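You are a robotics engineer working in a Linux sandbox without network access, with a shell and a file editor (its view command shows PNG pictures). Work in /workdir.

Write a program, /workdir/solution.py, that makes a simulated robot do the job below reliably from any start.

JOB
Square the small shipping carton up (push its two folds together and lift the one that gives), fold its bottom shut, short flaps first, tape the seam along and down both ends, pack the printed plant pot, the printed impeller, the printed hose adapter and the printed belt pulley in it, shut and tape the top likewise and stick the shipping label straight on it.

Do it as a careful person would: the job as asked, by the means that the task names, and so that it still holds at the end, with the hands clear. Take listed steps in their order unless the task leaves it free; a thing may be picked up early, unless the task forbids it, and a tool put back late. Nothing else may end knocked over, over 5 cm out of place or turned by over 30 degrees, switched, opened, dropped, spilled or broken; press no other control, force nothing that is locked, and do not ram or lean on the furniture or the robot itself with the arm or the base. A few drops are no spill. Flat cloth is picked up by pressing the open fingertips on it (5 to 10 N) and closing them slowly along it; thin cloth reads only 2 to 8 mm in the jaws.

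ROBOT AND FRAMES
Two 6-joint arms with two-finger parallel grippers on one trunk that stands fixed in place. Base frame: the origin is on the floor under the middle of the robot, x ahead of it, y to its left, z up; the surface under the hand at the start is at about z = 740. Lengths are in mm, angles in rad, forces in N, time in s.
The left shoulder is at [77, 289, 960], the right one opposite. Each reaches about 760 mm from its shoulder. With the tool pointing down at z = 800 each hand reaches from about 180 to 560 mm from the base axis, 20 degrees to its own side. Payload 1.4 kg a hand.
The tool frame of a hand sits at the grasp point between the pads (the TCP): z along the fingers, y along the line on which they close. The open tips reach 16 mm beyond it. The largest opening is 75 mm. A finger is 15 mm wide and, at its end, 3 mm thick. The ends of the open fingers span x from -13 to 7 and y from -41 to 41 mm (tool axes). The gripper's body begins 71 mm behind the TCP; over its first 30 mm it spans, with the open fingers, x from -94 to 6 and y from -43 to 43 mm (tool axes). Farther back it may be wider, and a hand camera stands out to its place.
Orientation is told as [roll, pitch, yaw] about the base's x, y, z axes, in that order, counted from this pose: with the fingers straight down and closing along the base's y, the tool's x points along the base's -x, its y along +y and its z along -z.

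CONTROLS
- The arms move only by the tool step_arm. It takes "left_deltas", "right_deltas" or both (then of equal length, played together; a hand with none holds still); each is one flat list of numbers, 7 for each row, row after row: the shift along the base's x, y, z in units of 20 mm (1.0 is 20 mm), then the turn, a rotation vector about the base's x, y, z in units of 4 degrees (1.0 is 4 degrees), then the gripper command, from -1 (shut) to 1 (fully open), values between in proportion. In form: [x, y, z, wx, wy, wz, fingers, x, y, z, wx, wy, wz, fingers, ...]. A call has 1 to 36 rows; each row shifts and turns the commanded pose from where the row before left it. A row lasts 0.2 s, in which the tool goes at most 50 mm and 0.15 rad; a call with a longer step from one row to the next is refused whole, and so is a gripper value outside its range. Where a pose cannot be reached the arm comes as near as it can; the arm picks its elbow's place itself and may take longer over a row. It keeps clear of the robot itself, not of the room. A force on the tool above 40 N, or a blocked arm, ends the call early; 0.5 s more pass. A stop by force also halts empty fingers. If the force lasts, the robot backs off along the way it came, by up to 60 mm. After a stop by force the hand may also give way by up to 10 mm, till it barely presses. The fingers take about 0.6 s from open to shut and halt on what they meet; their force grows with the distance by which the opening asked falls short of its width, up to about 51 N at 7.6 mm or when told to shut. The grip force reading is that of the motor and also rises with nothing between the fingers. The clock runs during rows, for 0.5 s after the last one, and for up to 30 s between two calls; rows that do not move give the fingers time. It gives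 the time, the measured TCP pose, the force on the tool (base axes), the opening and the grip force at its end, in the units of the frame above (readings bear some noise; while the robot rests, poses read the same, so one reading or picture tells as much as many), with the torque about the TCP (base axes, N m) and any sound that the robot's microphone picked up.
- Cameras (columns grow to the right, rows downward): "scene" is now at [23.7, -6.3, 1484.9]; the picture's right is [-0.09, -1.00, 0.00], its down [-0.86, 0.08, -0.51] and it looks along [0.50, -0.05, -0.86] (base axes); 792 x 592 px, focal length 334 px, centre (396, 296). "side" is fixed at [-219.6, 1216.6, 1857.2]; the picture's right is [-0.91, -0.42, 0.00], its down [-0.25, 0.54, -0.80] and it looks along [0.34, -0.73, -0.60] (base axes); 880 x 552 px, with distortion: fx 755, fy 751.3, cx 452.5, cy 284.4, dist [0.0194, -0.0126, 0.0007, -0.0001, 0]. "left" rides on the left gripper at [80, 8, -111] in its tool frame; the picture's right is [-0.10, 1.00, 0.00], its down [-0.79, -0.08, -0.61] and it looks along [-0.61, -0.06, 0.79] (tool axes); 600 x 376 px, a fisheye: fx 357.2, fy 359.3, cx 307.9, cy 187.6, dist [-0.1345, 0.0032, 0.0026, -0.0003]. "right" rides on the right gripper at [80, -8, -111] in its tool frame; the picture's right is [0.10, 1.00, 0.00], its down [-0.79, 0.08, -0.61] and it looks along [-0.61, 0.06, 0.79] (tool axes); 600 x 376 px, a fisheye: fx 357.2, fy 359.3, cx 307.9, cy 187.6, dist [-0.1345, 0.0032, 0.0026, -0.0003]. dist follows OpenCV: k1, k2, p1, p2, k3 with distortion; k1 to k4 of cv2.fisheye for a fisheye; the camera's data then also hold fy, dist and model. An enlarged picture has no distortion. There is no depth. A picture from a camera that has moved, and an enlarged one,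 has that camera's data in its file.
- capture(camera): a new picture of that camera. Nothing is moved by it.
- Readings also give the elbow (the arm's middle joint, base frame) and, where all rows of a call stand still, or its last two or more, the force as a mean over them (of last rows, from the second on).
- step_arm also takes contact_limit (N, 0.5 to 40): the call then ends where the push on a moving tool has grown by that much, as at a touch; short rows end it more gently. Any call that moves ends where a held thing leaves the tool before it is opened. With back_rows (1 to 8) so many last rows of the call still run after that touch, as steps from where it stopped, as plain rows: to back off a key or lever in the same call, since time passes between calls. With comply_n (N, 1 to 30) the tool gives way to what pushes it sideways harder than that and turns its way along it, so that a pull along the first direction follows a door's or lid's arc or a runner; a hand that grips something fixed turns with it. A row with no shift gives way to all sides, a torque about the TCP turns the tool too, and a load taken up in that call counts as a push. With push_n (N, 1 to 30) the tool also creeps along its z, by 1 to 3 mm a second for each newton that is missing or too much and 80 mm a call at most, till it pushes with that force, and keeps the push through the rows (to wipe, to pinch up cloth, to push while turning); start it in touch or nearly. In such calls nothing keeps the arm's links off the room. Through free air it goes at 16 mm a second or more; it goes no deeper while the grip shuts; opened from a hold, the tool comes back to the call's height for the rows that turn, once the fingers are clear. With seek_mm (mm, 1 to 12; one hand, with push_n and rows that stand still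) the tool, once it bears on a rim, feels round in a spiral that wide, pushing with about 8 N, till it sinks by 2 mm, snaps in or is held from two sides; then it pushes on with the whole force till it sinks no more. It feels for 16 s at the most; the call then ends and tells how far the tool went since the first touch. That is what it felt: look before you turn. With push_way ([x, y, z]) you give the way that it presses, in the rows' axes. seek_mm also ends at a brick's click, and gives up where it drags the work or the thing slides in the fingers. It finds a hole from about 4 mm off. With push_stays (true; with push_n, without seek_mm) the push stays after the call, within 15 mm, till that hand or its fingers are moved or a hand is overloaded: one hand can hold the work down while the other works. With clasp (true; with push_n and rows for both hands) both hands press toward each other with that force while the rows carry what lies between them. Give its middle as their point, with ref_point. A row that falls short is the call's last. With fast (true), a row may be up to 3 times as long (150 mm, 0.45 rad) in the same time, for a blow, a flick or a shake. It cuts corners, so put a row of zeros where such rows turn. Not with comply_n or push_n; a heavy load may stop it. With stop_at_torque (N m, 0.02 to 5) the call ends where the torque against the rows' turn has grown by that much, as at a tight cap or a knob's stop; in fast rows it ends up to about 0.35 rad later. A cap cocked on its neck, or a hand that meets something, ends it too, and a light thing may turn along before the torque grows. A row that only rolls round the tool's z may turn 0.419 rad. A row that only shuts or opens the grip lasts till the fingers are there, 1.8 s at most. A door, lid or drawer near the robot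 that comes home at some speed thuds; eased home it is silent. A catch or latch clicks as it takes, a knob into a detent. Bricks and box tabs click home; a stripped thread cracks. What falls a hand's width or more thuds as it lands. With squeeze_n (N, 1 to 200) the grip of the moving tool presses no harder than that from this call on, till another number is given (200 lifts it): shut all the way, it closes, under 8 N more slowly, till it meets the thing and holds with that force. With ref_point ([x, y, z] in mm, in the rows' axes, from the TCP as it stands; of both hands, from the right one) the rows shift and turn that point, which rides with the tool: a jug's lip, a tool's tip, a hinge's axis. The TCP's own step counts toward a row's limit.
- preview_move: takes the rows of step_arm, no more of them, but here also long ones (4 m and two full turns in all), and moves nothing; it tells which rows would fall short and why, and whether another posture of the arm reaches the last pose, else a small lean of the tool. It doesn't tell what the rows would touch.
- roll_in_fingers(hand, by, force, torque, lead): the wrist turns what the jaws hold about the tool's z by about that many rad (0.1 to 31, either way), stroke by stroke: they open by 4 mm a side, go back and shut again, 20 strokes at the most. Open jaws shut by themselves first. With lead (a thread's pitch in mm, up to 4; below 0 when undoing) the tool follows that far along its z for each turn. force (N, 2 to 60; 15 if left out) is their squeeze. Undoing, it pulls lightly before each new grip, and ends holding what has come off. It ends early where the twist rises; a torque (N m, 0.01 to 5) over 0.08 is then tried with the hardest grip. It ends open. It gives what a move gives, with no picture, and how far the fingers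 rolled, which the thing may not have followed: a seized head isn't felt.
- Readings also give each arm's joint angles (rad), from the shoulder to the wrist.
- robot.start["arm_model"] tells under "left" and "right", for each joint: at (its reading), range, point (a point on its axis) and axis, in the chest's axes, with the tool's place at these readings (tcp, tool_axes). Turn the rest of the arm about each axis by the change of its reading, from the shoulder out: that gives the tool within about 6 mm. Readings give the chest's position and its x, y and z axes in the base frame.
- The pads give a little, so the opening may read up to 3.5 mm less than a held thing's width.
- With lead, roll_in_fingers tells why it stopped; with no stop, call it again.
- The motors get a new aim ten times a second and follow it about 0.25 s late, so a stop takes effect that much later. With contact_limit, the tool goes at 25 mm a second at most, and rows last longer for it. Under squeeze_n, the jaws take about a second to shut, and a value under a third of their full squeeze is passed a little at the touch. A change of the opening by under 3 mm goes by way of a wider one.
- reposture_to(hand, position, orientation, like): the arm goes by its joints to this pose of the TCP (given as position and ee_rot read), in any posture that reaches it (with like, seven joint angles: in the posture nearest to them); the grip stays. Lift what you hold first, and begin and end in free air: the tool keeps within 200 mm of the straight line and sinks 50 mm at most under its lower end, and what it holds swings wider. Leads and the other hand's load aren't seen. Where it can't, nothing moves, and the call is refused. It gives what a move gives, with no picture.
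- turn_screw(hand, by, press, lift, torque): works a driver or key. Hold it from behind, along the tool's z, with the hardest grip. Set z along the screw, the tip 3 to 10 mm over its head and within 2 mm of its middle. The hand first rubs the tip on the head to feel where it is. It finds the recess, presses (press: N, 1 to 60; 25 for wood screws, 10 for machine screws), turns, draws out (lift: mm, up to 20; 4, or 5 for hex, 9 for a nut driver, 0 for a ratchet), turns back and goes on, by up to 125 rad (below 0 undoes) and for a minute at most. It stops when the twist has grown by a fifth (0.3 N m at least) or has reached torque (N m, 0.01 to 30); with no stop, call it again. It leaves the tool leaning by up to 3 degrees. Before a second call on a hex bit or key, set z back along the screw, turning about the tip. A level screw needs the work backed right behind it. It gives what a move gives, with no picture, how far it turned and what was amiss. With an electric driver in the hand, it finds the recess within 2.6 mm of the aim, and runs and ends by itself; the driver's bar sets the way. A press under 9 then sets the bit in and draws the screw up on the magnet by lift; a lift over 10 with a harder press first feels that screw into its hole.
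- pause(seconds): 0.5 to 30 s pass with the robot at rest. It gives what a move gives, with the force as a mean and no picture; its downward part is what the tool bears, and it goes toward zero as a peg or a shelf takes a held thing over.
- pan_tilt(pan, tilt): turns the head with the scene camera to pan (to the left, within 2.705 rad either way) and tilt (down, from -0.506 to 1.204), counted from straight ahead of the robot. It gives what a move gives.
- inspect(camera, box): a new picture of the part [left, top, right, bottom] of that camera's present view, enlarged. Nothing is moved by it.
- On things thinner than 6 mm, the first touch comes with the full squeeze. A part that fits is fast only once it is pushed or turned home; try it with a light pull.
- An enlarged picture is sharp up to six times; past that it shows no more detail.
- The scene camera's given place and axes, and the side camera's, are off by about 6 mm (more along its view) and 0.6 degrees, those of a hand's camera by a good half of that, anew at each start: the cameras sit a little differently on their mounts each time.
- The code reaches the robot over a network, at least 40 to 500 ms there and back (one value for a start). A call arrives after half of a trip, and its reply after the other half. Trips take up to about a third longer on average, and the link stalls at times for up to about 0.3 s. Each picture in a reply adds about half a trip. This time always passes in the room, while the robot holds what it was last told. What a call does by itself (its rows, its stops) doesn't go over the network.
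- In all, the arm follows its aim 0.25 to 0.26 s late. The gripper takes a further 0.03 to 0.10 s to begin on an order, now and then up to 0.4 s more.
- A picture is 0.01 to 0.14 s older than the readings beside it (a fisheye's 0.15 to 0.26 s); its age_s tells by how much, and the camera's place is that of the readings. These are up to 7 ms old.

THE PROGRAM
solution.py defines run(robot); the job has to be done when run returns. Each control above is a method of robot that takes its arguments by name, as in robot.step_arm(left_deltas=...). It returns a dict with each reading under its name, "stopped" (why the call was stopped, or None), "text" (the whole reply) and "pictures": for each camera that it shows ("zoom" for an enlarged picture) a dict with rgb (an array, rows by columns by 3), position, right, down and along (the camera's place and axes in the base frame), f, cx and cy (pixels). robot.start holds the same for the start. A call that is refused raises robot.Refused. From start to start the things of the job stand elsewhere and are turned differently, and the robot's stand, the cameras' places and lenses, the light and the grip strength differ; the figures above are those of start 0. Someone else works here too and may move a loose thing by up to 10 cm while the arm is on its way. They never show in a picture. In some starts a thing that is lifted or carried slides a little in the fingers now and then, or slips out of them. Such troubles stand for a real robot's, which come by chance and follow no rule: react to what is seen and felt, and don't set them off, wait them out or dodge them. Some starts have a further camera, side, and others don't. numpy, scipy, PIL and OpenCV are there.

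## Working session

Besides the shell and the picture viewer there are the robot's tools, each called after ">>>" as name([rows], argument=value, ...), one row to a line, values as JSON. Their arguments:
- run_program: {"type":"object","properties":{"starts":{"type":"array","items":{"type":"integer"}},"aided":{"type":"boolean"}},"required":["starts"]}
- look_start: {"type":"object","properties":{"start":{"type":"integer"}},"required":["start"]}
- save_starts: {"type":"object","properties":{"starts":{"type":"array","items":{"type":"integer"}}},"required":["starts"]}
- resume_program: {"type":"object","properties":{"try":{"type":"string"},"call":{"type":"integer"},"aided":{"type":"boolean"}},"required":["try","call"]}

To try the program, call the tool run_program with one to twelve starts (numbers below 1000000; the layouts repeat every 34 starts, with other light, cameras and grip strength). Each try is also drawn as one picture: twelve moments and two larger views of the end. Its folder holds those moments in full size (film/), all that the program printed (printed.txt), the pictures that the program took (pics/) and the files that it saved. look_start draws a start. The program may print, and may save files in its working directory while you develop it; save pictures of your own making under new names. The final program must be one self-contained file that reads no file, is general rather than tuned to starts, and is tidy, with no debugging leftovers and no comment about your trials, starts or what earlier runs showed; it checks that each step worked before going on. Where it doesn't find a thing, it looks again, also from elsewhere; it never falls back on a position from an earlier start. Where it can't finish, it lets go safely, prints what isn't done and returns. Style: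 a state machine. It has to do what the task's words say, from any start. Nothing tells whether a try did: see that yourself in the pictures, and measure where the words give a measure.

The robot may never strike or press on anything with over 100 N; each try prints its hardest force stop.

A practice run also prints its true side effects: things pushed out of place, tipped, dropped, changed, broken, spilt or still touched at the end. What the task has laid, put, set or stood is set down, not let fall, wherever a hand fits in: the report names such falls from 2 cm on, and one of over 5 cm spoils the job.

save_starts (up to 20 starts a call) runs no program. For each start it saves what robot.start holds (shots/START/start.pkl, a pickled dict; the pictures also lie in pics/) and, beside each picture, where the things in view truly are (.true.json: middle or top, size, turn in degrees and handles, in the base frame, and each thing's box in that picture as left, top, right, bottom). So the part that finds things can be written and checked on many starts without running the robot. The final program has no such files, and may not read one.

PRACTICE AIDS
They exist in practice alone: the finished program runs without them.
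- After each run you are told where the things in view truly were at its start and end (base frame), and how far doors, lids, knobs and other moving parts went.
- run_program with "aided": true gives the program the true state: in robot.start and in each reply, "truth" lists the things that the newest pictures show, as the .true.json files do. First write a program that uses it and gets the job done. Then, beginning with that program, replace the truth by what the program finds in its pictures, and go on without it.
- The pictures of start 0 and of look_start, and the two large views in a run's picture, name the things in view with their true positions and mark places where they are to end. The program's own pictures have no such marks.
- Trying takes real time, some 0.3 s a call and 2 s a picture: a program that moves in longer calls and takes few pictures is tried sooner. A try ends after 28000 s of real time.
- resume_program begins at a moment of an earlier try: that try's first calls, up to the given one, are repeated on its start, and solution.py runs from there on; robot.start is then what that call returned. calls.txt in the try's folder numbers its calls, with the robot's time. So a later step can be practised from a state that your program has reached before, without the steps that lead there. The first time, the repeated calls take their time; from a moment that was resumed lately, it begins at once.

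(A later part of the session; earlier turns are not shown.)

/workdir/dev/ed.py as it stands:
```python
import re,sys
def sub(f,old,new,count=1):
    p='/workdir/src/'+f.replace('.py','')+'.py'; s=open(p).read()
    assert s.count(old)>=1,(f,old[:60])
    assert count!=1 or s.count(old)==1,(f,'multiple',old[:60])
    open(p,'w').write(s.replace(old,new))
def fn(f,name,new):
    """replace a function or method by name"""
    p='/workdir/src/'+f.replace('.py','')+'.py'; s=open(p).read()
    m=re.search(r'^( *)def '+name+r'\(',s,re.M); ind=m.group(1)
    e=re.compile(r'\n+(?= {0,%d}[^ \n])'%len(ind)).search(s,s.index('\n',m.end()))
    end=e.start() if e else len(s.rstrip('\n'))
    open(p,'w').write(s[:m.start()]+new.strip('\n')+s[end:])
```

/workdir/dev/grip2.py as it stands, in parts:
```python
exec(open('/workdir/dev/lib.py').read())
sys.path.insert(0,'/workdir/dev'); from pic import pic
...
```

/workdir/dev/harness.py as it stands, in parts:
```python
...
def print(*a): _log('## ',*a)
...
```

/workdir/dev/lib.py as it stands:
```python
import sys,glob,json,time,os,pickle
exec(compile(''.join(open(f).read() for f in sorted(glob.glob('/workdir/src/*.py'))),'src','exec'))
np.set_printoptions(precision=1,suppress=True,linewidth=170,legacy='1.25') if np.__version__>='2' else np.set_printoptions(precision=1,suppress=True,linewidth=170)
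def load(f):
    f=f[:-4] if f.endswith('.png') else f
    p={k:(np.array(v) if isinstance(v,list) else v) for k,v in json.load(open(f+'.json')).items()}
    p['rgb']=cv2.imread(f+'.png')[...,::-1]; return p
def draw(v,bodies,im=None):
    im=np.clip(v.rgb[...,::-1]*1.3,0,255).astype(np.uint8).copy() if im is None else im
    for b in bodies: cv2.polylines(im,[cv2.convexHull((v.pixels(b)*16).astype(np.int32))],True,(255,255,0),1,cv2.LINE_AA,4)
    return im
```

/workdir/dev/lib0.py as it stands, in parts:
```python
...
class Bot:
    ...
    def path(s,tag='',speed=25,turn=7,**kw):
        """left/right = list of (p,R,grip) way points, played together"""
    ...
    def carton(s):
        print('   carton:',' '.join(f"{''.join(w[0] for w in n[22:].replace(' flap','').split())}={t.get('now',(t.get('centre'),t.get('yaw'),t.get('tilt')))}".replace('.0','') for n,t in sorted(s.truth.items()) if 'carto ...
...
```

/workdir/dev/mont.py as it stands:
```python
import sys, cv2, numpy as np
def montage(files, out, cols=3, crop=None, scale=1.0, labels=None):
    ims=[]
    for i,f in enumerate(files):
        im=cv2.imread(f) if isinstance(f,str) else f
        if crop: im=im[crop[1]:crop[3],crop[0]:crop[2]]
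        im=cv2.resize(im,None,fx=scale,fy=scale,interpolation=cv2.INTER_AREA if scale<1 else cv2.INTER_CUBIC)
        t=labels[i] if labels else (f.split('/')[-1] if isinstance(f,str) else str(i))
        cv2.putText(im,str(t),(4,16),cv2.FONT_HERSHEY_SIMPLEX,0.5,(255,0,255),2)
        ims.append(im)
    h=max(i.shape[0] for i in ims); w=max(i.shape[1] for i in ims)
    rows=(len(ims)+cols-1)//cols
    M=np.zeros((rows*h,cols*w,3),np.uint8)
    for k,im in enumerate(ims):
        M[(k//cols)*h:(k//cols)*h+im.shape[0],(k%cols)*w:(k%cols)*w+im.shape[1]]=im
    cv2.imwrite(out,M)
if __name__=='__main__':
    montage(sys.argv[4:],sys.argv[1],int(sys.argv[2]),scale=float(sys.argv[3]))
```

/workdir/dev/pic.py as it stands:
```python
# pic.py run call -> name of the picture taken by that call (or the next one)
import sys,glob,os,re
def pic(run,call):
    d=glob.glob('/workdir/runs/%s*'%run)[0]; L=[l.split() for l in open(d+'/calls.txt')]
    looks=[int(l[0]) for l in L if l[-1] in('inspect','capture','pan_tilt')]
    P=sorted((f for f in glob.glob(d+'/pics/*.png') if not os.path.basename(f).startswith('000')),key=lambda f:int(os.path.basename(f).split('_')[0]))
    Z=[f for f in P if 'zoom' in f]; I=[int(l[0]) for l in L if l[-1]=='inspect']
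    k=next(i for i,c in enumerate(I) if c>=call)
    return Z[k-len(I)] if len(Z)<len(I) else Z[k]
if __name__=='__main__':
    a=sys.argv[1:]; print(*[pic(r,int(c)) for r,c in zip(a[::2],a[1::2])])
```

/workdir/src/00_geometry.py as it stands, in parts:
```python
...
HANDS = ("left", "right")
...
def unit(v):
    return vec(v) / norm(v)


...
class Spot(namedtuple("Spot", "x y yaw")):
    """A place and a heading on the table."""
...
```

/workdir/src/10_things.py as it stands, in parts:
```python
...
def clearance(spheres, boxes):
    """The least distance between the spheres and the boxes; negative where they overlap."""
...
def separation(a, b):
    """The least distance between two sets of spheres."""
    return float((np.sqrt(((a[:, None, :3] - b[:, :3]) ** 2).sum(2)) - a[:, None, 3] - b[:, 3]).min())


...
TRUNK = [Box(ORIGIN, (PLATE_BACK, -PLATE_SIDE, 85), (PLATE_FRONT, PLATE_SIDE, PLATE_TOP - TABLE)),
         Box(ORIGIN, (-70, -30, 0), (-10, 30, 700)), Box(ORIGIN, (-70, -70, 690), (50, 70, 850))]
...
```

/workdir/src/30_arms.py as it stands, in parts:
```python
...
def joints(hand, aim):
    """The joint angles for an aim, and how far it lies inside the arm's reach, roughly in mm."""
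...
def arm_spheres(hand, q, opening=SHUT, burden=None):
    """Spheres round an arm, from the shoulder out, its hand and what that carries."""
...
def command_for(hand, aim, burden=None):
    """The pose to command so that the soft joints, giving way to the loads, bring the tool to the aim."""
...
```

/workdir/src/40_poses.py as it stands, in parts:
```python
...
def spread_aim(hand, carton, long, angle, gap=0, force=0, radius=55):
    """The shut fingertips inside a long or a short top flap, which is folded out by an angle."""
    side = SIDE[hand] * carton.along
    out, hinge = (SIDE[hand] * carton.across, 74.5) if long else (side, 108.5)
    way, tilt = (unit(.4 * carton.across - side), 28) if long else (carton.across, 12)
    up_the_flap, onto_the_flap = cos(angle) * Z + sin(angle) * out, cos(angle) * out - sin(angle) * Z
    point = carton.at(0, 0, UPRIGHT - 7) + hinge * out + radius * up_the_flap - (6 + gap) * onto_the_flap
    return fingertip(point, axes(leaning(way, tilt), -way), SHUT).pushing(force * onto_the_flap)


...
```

```bash
cd /workdir && grep -n "def find_posture" -A16 src/20_vision.py; grep -n "def fit_carton" -A24 src/20_vision.py; grep -n "def fit_bodies\|def fit(" -A40 src/20_vision.py | head -70; f=$(python3 dev/pic.py 109_start3 247); g=$(python3 dev/pic.py 109_start3 257); python3 dev/mont.py view/a.png 2 0.7 $f $g
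```

```text
330:def find_posture(view, guess, depth, height):
331-    """About where the squared carton is, and which way up, by where its dark inside or its tape shows."""
332-    spot, _, quality = fit_carton(view, guess, lambda: [corners((-END, -depth / 2, 0), (END, depth / 2, height))], (), 100)
333-    top = view.silhouette([spot.put(corners((-95, -65, height), (95, 65, height)))]) & view.seen > 0
334-    near = view.silhouette([spot.put(corners((-95, depth / 2, 20), (95, depth / 2, 150)))]) & view.seen > 0
335-    if quality < .6 or min(top.sum(), near.sum()) < 100:
336-        raise Trouble("the carton was not found")
337-    _, saturation, value = view.hsv
338-    if np.percentile(value[top], 12) < .55 * np.percentile(value[top], 90):
339-        return spot, "open"
340-    stripes = [np.percentile(saturation[face], 88) - np.percentile(saturation[face], 25) for face in (top, near)]
341-    return spot, "upside down" if stripes[0] > .11 else "backwards" if stripes[1] > .11 else "lying"
342-
343-
344-def taped_share(view, carton, top):
345-    """The share of the seam on which the deeper colour of the tape shows."""
346-    view.colour()
321:def fit_carton(view, guess, shape, extra=(), reach=0):
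322-    """Fits shape(*extra) to the picture near a guess; gives its spot, the extra values and the fit's quality."""
323-    match = Match(view, lambda v: [[Spot(*v[:3]).put(body) for body in shape(*v[3:])]], view.evidence(view.colour("card"), view.colour("black")))
324-    shifts = np.arange(-reach, reach + 1, 25) if reach else (-18, 0, 18)
325-    guesses = [(guess.x + x, guess.y + y, guess.yaw + yaw, *extra) for x in shifts for y in shifts for yaw in ((-20, 0, 20) if reach else (0,))]
326-    values = match.best(guesses, (8, 8, 4) + (8,) * len(extra))
327-    return Spot(*values[:3]), values[3:], match.quality(values) - match.spill(values)
328-
329-
330-def find_posture(view, guess, depth, height):
331-    """About where the squared carton is, and which way up, by where its dark inside or its tape shows."""
332-    spot, _, quality = fit_carton(view, guess, lambda: [corners((-END, -depth / 2, 0), (END, depth / 2, height))], (), 100)
333-    top = view.silhouette([spot.put(corners((-95, -65, height), (95, 65, height)))]) & view.seen > 0
334-    near = view.silhouette([spot.put(corners((-95, depth / 2, 20), (95, depth / 2, 150)))]) & view.seen > 0
335-    if quality < .6 or min(top.sum(), near.sum()) < 100:
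336-        raise Trouble("the carton was not found")
337-    _, saturation, value = view.hsv
338-    if np.percentile(value[top], 12) < .55 * np.percentile(value[top], 90):
339-        return spot, "open"
340-    stripes = [np.percentile(saturation[face], 88) - np.percentile(saturation[face], 25) for face in (top, near)]
341-    return spot, "upside down" if stripes[0] > .11 else "backwards" if stripes[1] > .11 else "lying"
342-
343-
344-def taped_share(view, carton, top):
345-    """The share of the seam on which the deeper colour of the tape shows."""
```

View /workdir/view/a.png

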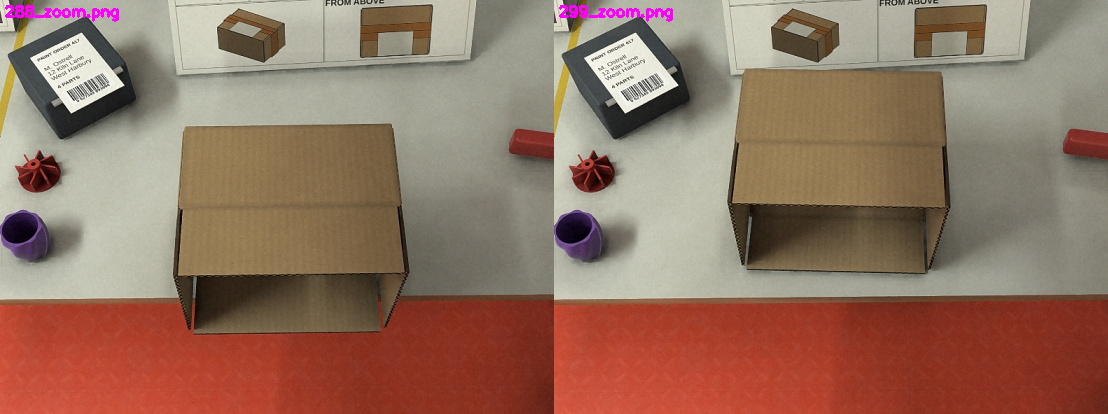

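```bash
cd /workdir && cat > /tmp/e.py <<'EOF'
import sys; sys.path.insert(0,'/workdir/dev')
from ed import *
sub('40_poses','''    way, tilt = (unit(.4 * carton.across - side), 28) if long else (carton.across, 12)''','''    way, tilt = (unit(.4 * carton.across - side), 33) if long else (carton.across, 12)''')
sub('40_poses','''- (6 + gap) * onto_the_flap
''','''- (6 + gap) * onto_the_flap + 1.5 * long * gap * side
''')
sub('20_vision','''    if np.percentile(value[top], 12) < .55 * np.percentile(value[top], 90):
        return spot, "open"
    stripes = [np.percentile(saturation[face], 88) - np.percentile(saturation[face], 25) for face in (top, near)]
    return spot, "upside down" if stripes[0] > .11 else "backwards" if stripes[1] > .11 else "lying"
''','''    shades = [np.percentile(value[face], 12) / np.percentile(value[face], 90) for face in (top, near)]
    stripes = [np.percentile(saturation[face], 88) - np.percentile(saturation[face], 25) for face in (top, near)]
    if shades[0] < .55:
        return spot, "open"
    return spot, "upside down" if stripes[0] > .11 else "backwards" if stripes[1] > .11 and shades[1] > .72 else "lying"
''')
EOF
python3 /tmp/e.py; cat > /tmp/s3.py <<'EOF'
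exec(open('/workdir/dev/lib.py').read())
for c in (Spot(416,-23,86),Spot(380,20,90),Spot(440,0,96)):
  for long in (True,False):
    o=[]
    for st in ((0,22,0,120),(0,22),(0,0,1.2),(12,0,2.7),(33,0,5),(20,),(5,),(0,10,0,120)):
        A={h:command_for(h,spread_aim(h,c,long,*st)) for h in HANDS}; Q={h:joints(h,A[h]) for h in HANDS}
        S={h:arm_spheres(h,Q[h][0]) for h in HANDS}
        o.append('%d/r%d/t%d'%(separation(*S.values()),min(q[1] for q in Q.values()),min(clearance(s,TRUNK) for s in S.values())))
    print(tuple(c),long,*o)
EOF
python3 /tmp/s3.py; ./lf 109 start15 '== tape' | cut -c1-130 | head -120
```

```text
(416, -23, 86) True 25/r48/t74 25/r79/t74 47/r47/t69 79/r38/t67 106/r24/t62 75/r32/t66 48/r43/t68 28/r33/t71
(416, -23, 86) False 42/r33/t73 42/r64/t73 95/r74/t75 126/r80/t75 175/r91/t76 131/r82/t76 100/r76/t75 68/r38/t74
(380, 20, 90) True 25/r98/t80 25/r133/t80 47/r101/t77 79/r92/t76 114/r79/t58 75/r87/t75 48/r98/t76 28/r83/t79
(380, 20, 90) False 38/r53/t77 38/r96/t77 90/r107/t78 121/r106/t79 170/r110/t79 128/r116/t79 96/r109/t79 64/r57/t78
(440, 0, 96) True 25/r56/t75 25/r87/t75 47/r54/t70 80/r44/t68 118/r32/t64 75/r39/t67 48/r50/t69 28/r39/t73
(440, 0, 96) False 44/r24/t71 44/r55/t72 98/r63/t73 130/r67/t73 179/r76/t74 134/r69/t74 102/r64/t73 70/r28/t72
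=== /workdir/runs/109_start15
== tape call 187
   > fit_carton #188 454,-78,133 [] q0.96 | C 391,-133,866 y-47.0 t90
#205 409s tape:690 tra |r 636,-244,1082 e5,1,1 F8,-1,-4
   > refine_grip #207 lean [0.  3.3 0. ] roller [-13.9   4.2   0. ]
#208 413s tape:695 tap |r 627,-237,1036 e7,0,2 F9,-1,-4
#209 417s tape:697 pre |l 396,-32,924 e4,5,2 F2,0,21 w59.7 |r 609,-221,1034 e-11,10,6 F13,-8,-5
#210 418s tape:697 pre |l 395,-32,924 e3,6,2 F-1,3,22 w59.7 |r 603,-220,1039 e-1,4,2 F9,-7,-4
#211 420s tape:697 pre |l 388,-23,924 e-4,14,2 F-2,4,23 w59.7 |r 595,-216,1072 e-8,5,-2 F0,-5,-7
#212 421s tape:697 pre |l 381,-15,923 e-10,22,1 F-1,4,25 w59.7 |r 587,-209,1086 e-7,8,6 F11,-6,-3
#213 425s tape:698 tap |l 394,-31,923 e2,7,1 F-2,3,19 w59.7 |r 593,-220,1097 e17,-11,6 F4,-1,-3
#214 428s tape:699 tap |r 567,-191,1132 e4,-1,3 F6,0,-2
#215 432s tape:704 pre |r 563,-195,1096 e-14,-8,-23 F0,-1,4
#216 433s tape:704 pre |r 564,-195,1095 e-7,-3,-2 F2,-3,9
   ! heard: snap, rip
#217 436s tape:704 pre |r 538,-163,1108 e29,-22,8 F3,-4,8
#218 438s tape:704 pre |r 537,-162,1108 e26,-22,0 F1,-2,4
#219 442s tape:708 tap |l 365,-5,984 e1,2,-6 F1,1,-2 w59.7
#220 445s tape:709 tra |l 393,301,1216 e-1,1,-4 F1,-2,2 w59.7
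#221 450s tape:710 pre |r 442,-54,1129 e9,1,16 F0,-2,8
#222 452s tape:710 pre |r 440,-54,1128 e1,-2,-1 F-2,-3,2
   ! heard: snap
#223 457s tape:710 pre |r 364,29,1120 e5,-6,11 F-1,-4,6
#224 458s tape:710 pre |r 363,30,1120 e3,-8,1 F-1,-3,4
#225 462s tape:710 pre |r 303,94,1087 e1,-13,4 F0,-5,7
#226 469s tape:712 tap |r 240,169,1013 e1,7,5 F0,0,-2
#227 473s tape:715 tra |l 433,1,957 e1,2,1 F6,-1,1
#229 478s tape:717 tap |l 428,-16,919 e0,4,-7 F-5,2,11 |r 261,144,1005 e4,-21,9 F-2,-2,-4
#230 480s tape:718 pre |r 261,141,1003 e3,-24,5 F-3,3,-3
#231 481s tape:718 pre |r 267,134,1001 e-1,-13,2 F-7,1,-4
#232 483s tape:718 pre |r 274,127,983 e0,0,10 F-3,10,-4
#233 487s tape:720 tap |r 266,138,988 e1,2,4 F0,-2,-5
#234 490s tape:721 tap |l 432,6,964 e-2,1,-5 F-9,3,-5
#235 494s tape:722 tra |l 394,298,1220 e0,-2,0 F0,-2,-3
   ! heard: snap
#236 498s tape:723 tap |r 298,108,1152 e3,7,5 F-1,-3,-7
#243 518s tape:725 tra |r 397,-301,1221 e3,-1,1 F1,1,1 w55.8
== refold_long_flaps call 243
   > fit_carton #244 463,-79,135 [77.9] q0.96 | C 406,-131,866 y-45.0 t90
#245 522s refold_lon:651 tra |r 422,-172,991 e1,0,5 F-3,0,-1
#246 527s refold_lon:652 ref |r 476,-116,928 e0,-1,7 F-10,-3,3
#247 530s hold_long_:628 tra |l 421,-22,995 e2,1,0 F6,-4,3 w60.1
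#248 532s hold_long_:629 hol |l 420,-22,946 e0,2,-4 F6,-4,3 w60.1
#249 535s hold_long_:630 hol |l 410,-26,932 e-2,6,10 F-1,2,11 w60.1
#250 538s hold_long_:632 hol |l 409,-24,923 e-3,8,1 F-5,2,19 w59.5 |r 476,-114,925 e0,2,0 F0,0,1
#251 539s hold_long_:635 hol |r 470,-141,982 e1,2,-4 F-5,-1,-4
#252 542s hold_long_:637 tra |r 396,-298,1220 e2,2,0 F1,0,4
== tape call 252
   > fit_carton #253 461,-77,135 [] q0.97 | C 406,-131,866 y-45.0 t90
#271 572s tape:690 tra |r 653,-232,1082 e5,3,2 F-11,3,-8
   > refine_grip #273 lean [0.  2.7 0. ] roller [-13.2   6.5   0. ]
#274 576s tape:695 tap |r 642,-230,1038 e7,0,4 F12,-3,-4
#275 580s tape:697 pre |l 410,-25,923 e-2,6,1 F-3,2,22 w59.8 |r 625,-214,1036 e-9,11,9 F12,-7,-3
#276 581s tape:697 pre |l 410,-25,923 e-2,6,1 F-2,3,22 w59.8 |r 620,-212,1040 e0,5,4 F10,-7,-5
#277 584s tape:697 pre |l 406,-20,923 e-6,11,1 F-5,4,23 w59.8 |r 614,-210,1074 e-4,5,1 F7,-6,-6
#278 585s tape:697 pre |l 402,-16,923 e-10,15,1 F-4,3,24 w59.8 |r 609,-205,1082 e-1,6,5 F15,-6,-4
#279 588s tape:698 tap |l 408,-23,922 e-3,9,0 F-1,0,19 w59.8 |r 615,-213,1093 e14,-4,8 F2,-1,-4
#280 591s tape:699 tap |r 591,-189,1129 e5,1,5 F6,0,-3
#281 595s tape:704 pre |r 588,-192,1098 e-7,-6,-15 F4,-3,6
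#282 596s tape:704 pre |r 588,-193,1097 e-3,-3,-2 F0,-1,7
   ! heard: snap, rip
#283 599s tape:704 pre |r 554,-157,1107 e22,-13,5 F3,-3,7
#284 603s tape:708 tap |l 385,-1,984 e2,3,-6 F2,-1,-1 w60.1
#285 607s tape:709 tra |l 393,303,1219 e-1,3,-1 F1,-2,4 w60.1
#286 612s tape:710 pre |r 458,-57,1129 e10,1,14 F3,-2,8
#287 614s tape:710 pre |r 456,-57,1129 e2,-1,0 F2,0,4
#288 618s tape:710 pre |r 375,23,1125 e5,-2,9 F0,-1,6
#289 620s tape:710 pre |r 374,25,1125 e2,-2,1 F2,0,2
#290 624s tape:710 pre |r 306,89,1093 e-2,-4,1 F1,0,7
#291 631s tape:712 tap |r 246,154,1022 e4,4,9 F0,0,-3
#292 635s tape:715 tra |l 435,0,954 e0,2,-2 F-9,4,-3
#294 640s tape:717 tap |l 432,-15,919 e-1,6,-4 F-7,3,13 |r 261,136,1014 e5,-14,10 F-1,4,-5
#295 641s tape:718 pre |r 262,133,1012 e4,-17,7 F-5,7,-2
#296 643s tape:718 pre |r 269,127,1009 e2,-12,5 F-5,7,-4
#297 645s tape:718 pre |r 278,117,992 e1,-3,14 F-6,5,-1
#298 648s tape:720 tap |r 270,128,996 e2,3,7 F1,-5,-1
#299 651s tape:721 tap |l 434,7,958 e-2,2,-8 F-1,0,-2
#300 655s tape:722 tra |l 393,300,1219 e-1,0,-1 F0,-3,5
   ! heard: snap
#301 660s tape:723 tap |r 302,96,1157 e0,5,8 F0,-2,-8
#308 679s tape:725 tra |r 397,-298,1224 e3,2,4 F1,0,-1 w55.8
== refold_long_flaps call 308
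   > fit_carton #309 474,-81,140 [61.6] q0.95 | C 421,-137,866 y-41.0 t90
#310 683s refold_lon:651 tra |r 439,-177,993 e0,0,7 F-8,2,-3
#311 687s refold_lon:652 ref |r 490,-118,922 e-1,-2,1 F-4,-2,2
#312 691s hold_long_:628 tra |l 431,-22,1001 e2,2,1 F-6,6,-4 w59.5
#313 693s hold_long_:629 hol |l 430,-21,951 e0,4,-4 F3,-3,1 w59.5
#314 696s hold_long_:630 hol |l 412,-32,926 e-7,5,4 F2,0,11 w59.5
#315 699s hold_long_:632 hol |l 411,-30,923 e-8,8,1 F-1,0,21 w59.5 |r 491,-117,926 e1,-1,1 F-2,-1,-1
#316 700s hold_long_:635 hol |r 495,-141,992 e9,3,6 F-14,-2,-8
#317 703s hold_long_:637 tra |r 394,-299,1222 e0,1,2 F0,0,4
== tape call 317
   > fit_carton #318 472,-79,140 [] q0.97 | C 422,-136,866 y-41.0 t90
#341 738s tape:690 tra |r 674,-219,1092 e4,1,11 F-7,1,-6
   > refine_grip #343 lean [0.  1.9 0. ] roller [ 1.8 14.1 -0. ]
#344 742s tape:695 tap |r 652,-225,1038 e5,-2,6 F9,-2,-3
#345 746s tape:697 pre |l 413,-30,923 e-6,8,1 F-6,2,20 w59.5 |r 636,-211,1037 e-7,6,10 F15,-7,-2
#346 747s tape:697 pre |l 412,-29,923 e-7,8,1 F-5,4,21 w59.5 |r 630,-211,1041 e-2,2,8 F11,-7,-5
#347 749s tape:697 pre |l 399,-17,922 e-20,21,0 F-6,4,23 w59.5 |r 623,-205,1069 e-15,7,3 F6,-5,-6
#348 751s tape:697 pre |l 383,0,919 e-36,38,-3 F-6,4,25 w59.5 |r 605,-192,1092 e-19,16,17 F9,-5,-1
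##  tape: the roller did not bear on the carton
== recover call 348
#350 754s let_go:95 let |l 343,38,905 e-76,75,-17 F-6,6,22 w59.5
#351 757s draw_back:120 dra |r 582,-181,1142 e1,4,10 F-3,1,-6
   ! heard: snap
#352 760s let_go:101 tra |r 396,-300,1231 e2,0,11 F2,-2,0
#360 778s let_go:107 tra |r 394,-302,1221 e0,-2,1 F0,-1,3 w55.8
== tape call 360
   > fit_carton #361 501,-91,138 [] q0.95 | C 408,-121,903 y-39.0 t92
   > fit_carton #361 501,-91,138 [] q0.95 | C 408,-121,903 y-39.0 t92
#379 807s tape:690 tra |r 698,-238,1088 e6,0,7 F10,-2,-1
   > refine_grip #381 lean [0. 2. 0.] roller [-12.    9.1  -0. ]
#382 811s tape:695 tap |r 688,-240,1035 e4,-5,2 F11,-2,-3
#383 815s tape:697 pre |l 384,-5,850 e-35,33,-72 F-1,0,-1 w59.5 |r 634,-182,1012 e-91,51,20 F-7,0,-5
#384 819s tape:697 pre |l 376,3,848 e-43,40,-74 F-1,0,0 w59.5 |r 545,-145,1064 e-101,58,-9 F6,-2,-4
##  tape: the roller did not bear on the carton
== recover call 384
#386 823s let_go:95 let |l 367,11,847 e-52,48,-75 F1,-1,0 w59.5
#387 825s draw_back:120 dra |r 548,-153,1103 e10,-4,-7 F-2,1,-8
#388 828s let_go:101 tra |r 396,-301,1229 e2,-1,9 F2,1,0
```

```bash
cd /workdir; ls; wc -l src/*.py; cat mk; cat dev/harness.py
```

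```text
__pycache__
dev
lf
lg
lt
mk
pics
runs
shots
sm
solution.py
src
start0
view
   155 src/00_geometry.py
   137 src/10_things.py
   398 src/20_vision.py
   334 src/30_arms.py
   198 src/40_poses.py
   193 src/50_plan.py
   901 src/60_job.py
  2316 total
#!/bin/bash
# mk [stop_state] [patch code]   dev build;   mk final   plain build
cd /workdir
if [ "$1" = final ]; then cat src/*.py > solution.py; else
(cat src/*.py; echo; echo "_STOP='$1'"; echo "_PATCH='''$2 '''"; echo "_JOBLINE=$(grep -n '    def run(self)' src/60_job.py | cut -d: -f1)"; cat dev/harness.py) > solution.py; fi
python3 -m py_compile solution.py && python3 -m pyflakes solution.py 2>/dev/null | grep -v '_R\b' | head; date +%T


# ---- development harness
import pickle as _pk, sys as _sys, glob as _glob, traceback as _tb, os as _os, json as _json
np.set_printoptions(precision=1,suppress=True,linewidth=170)
def _log(*a):
    with open('log.txt','a') as f: f.write(' '.join(map(str,a))+'\n')
_I=lambda v:','.join('%d'%round(float(x)) for x in v)
class _Rec:
    def __init__(s,robot): s._r=robot; s.Refused=robot.Refused; s.start=robot.start; s.n=0; s.truth={}; s.fresh={}
    def __getattr__(s,name):
        def f(**kw):
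            s.n+=1; rep=getattr(s._r,name)(**kw)
            if rep.get('pictures'): s.fresh={t['name']:t for t in rep.get('truth',[])}; s.truth.update(s.fresh)
            for l in rep['text'].split('\n'):
                if l.startswith('heard') or 'out of reach' in l or 'stopped in' in l: _log('   !',l[:180])
            return rep
        return f
def _caller():
    f=_sys._getframe(2)
    while f and not isinstance(f.f_locals.get('self'),Job) or f.f_code.co_name in ('travel','rest','feel','press','m'): f=f.f_back
    return '%s:%d'%(f.f_code.co_name[:10],f.f_lineno-_L0)
_L0=Job.run.__code__.co_firstlineno-int(_JOBLINE)
_move=Arms.move
def _lmove(s,*a,**k):
    try: _move(s,*a,**k)
    finally:
        o='#%d %ds %s %s'%(s.robot.n,s.reading['time_s'],_caller(),_sys._getframe(1).f_code.co_name[:3])
        for h in HANDS:
            if h in k:
                pt=s.aim[h].loads[0][1] if s.burden[h] and s.burden[h].weight>2 and s.aim[h].loads else None
                o+=' |%s %s e%s F%s w%.1f'%(h[0],_I(s.pose(h).tip),_I(s.beyond(h,s.aim[h],pt)),_I(s.reading[h+'_wrist_force']),s.width(h))
        _log(o)
Arms.move=_lmove
def _tc(R):
    T=R.fresh; N='small shipping carton'; o=''
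    if N in T: o='C %s y%s t%s '%(_I(T[N]['centre']),T[N].get('yaw'),T[N].get('tilt'))
    if N+' inside' in T: o+='in %s '%_I(T[N+' inside']['top'])
    return o+' '.join('%s=%d'%(''.join(w[0] for w in n[22:].replace(' flap','').split()),t['now']) for n,t in sorted(T.items()) if n.startswith(N) and 'now' in t)
def _wrap(name,show):
    g=globals()[name]
    def f(*a,**k):
        r=g(*a,**k); _log('   >',name,'#%d'%_R.n,show(r,a)); return r
    globals()[name]=f
_T=lambda n:(lambda t:t and _I(t['centre'])+' y%s t%s'%(t.get('yaw'),t.get('tilt')))(_R.fresh.get(n))
_wrap('fit_carton',lambda r,a:'%s %s q%.2f | %s'%(_I(r[0]),r[1],r[2],_tc(_R)))
_wrap('find_flat',lambda r,a:'%s | %s'%(r and _I(r),_T('small shipping carton')))
_wrap('find_gun',lambda r,a:'%s | %s'%(r and _I(r),_T(next((k for k in _R.fresh if 'gun' in k),''))))
_wrap('find_label',lambda r,a:'%s | %s'%(r and _I(r),_T('shipping label')))
_wrap('refine_gun',lambda r,a:'%s from %s | %s'%(r and _I(r),_I(a[1]),_T(next((k for k in _R.fresh if 'gun' in k),''))))
_wrap('refine_part',lambda r,a:'%s %s from %s | %s'%(a[1].name,r and _I(r),_I(a[2]),_T('printed '+a[1].name)))
_cv=Job.carton_view
def _lcv(s,*a):
    v=_cv(s,*a)
    if _sys._getframe(1).f_code.co_name not in ('look_at_carton','check_carton','stand_up','turn_over','look_at_lying_carton'): _log('   > view #%d'%_R.n,_tc(_R))
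    return v
Job.carton_view=_lcv
class _Pk(_pk.Pickler):
    def persistent_id(s,o):
        if o is _R: return 'robot'
        if isinstance(o,Part): return 'part:'+o.name
        if isinstance(o,type) and globals().get(o.__name__) is o and o is not Rotation: return 'class:'+o.__name__
class _Un(_pk.Unpickler):
    def persistent_load(s,k): return _R if k=='robot' else globals()[k[6:]] if k[0]=='c' else next(p for p in PARTS if p.name==k[5:])
def _key(r): return [round(float(x),1) for x in [r['time_s'],*r['left_position'],*r['right_position']]]
_MOST=4
def run(robot):
    global _R
    _R=_Rec(robot); job=None
    try:
        if robot.start['time_s']>1:
            best=min(((abs(vec(_json.load(open(f)))-_key(robot.start))@vec(.2,1,1,1,1,1,1),-_os.path.getmtime(f),f) for f in _glob.glob('/workdir/runs/*/snap_*.json')))
            f=best[2][:-4]+'pkl'; job,_R.n=_Un(open(f,'rb')).load(); _log('resumed',f,round(best[0],1),job.state); job.arms.reading=robot.start
            globals()["job"]=job; exec(_PATCH,globals())
        else: job=Job(_R)
        step=Job.step
        def lstep(s):
            _log('== %s call %d'%(s.state,_R.n)); name='snap_%03d_%s'%(_R.n,s.state)
            s.arms.reading={k:v for k,v in s.arms.reading.items() if k!='pictures'}
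            if s.eyes.camera: s.eyes.camera.rgb=None
            _Pk(open(name+'.pkl','wb')).dump((s,_R.n)); _json.dump(_key(s.arms.reading),open(name+'.json','w'))
            if s.state==_STOP or s.visits['recover',s.top]>=_MOST: raise SystemExit
            step(s)
            if s.state=='make_room' and name.endswith('survey'):
                p,sc=s.plan,s.scene; _log('plan',*map(_I,(p.squaring,p.square_on,p.taping,p.parking)),'bench',_I(sc.bench),'board',sc.board and _I(sc.board),'mount',s.eyes.mount)
                _pk.dump({**{k:getattr(sc,k) and tuple(getattr(sc,k)) for k in ('bench','board','feeder','gun','carton')},'parts':{p.name:tuple(v) for p,v in sc.parts.items()}},open('scene.pkl','wb'))
        Job.step=lstep; job.run(); _log('== end',job.state)
    except SystemExit: _log('== stopped')
    except Exception: _log('== EXC',_tb.format_exc()[-700:])
_wrap('refine_grip',lambda r,a:'lean %s roller %s'%(turn_between(a[2].axes,r.axes),a[1].axes@(r.axes.T@(ROLLER-r.position)-a[2].axes.T@(ROLLER-a[2].position))))
_wrap('refine_label',lambda r,a:'%s from %s | %s %s'%(r and np.array(r),np.array(a[2]),_T('shipping label'),_tc(_R)))
_sd=Job.set_down
def _lsd(s,*a):
    r=_sd(s,*a); s.eyes.robot.capture(camera='scene'); _log('   > parts',[(n[8:12],_I(t['centre']),t.get('tilt')) for n,t in _R.fresh.items() if n.startswith('printed')],_tc(_R)[:50]); return r
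Job.set_down=_lsd
def _stepwise(job,every=2,cam='side'):
    move=Arms.move
    def m(*a,**k):
        L=[v for v in k.values() if isinstance(v,list)]
        n=len(L[0]) if L else 1
        if _sys._getframe(1).f_code.co_name in ('travel','touch'): return move(*a,**k)
        for i in range(0,n,every):
            move(*a,**{h:(v[i:i+every] if isinstance(v,list) else v) for h,v in k.items()})
            p=_R.capture(camera=cam)['pictures'][cam]; _log('   > step #%d'%_R.n,_tc(_R))
    Arms.move=m
_wrap('find_posture',lambda r,a:r[1])
def print(*a): _log('## ',*a)
_rs=Arms.resync
def _lrs(s,h):
    e=s.beyond(h,s.aim[h]); _rs(s,h); _log('   > resync',h,_I(e),'->',_I(s.beyond(h,s.aim[h])),s.reading['text'][:60].replace('\n',' '))
Arms.resync=_lrs
_wrap('taped_share',lambda r,a:'%.2f'%r)
def _zooms(job,point,half,first,last):
    move=Arms.move
    def m(*a,**k):
        move(*a,**k)
        if _R.n>last: raise SystemExit
        if _R.n>=first:
            v=job.eyes.close_up(point,half); cv2.imwrite('z_%03d.png'%_R.n,v.rgb[...,::-1].astype(np.uint8))
            for c in _CAMS: cv2.imwrite('z_%03d_%s.png'%(_R.n,c),np.asarray(_R.capture(camera=c)['pictures'][c]['rgb'])[...,::-1])
            _log('   > zoom #%d'%_R.n,_tc(_R)[:40],_T('red tape gun'))
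    Arms.move=m
_CAMS=[]
```

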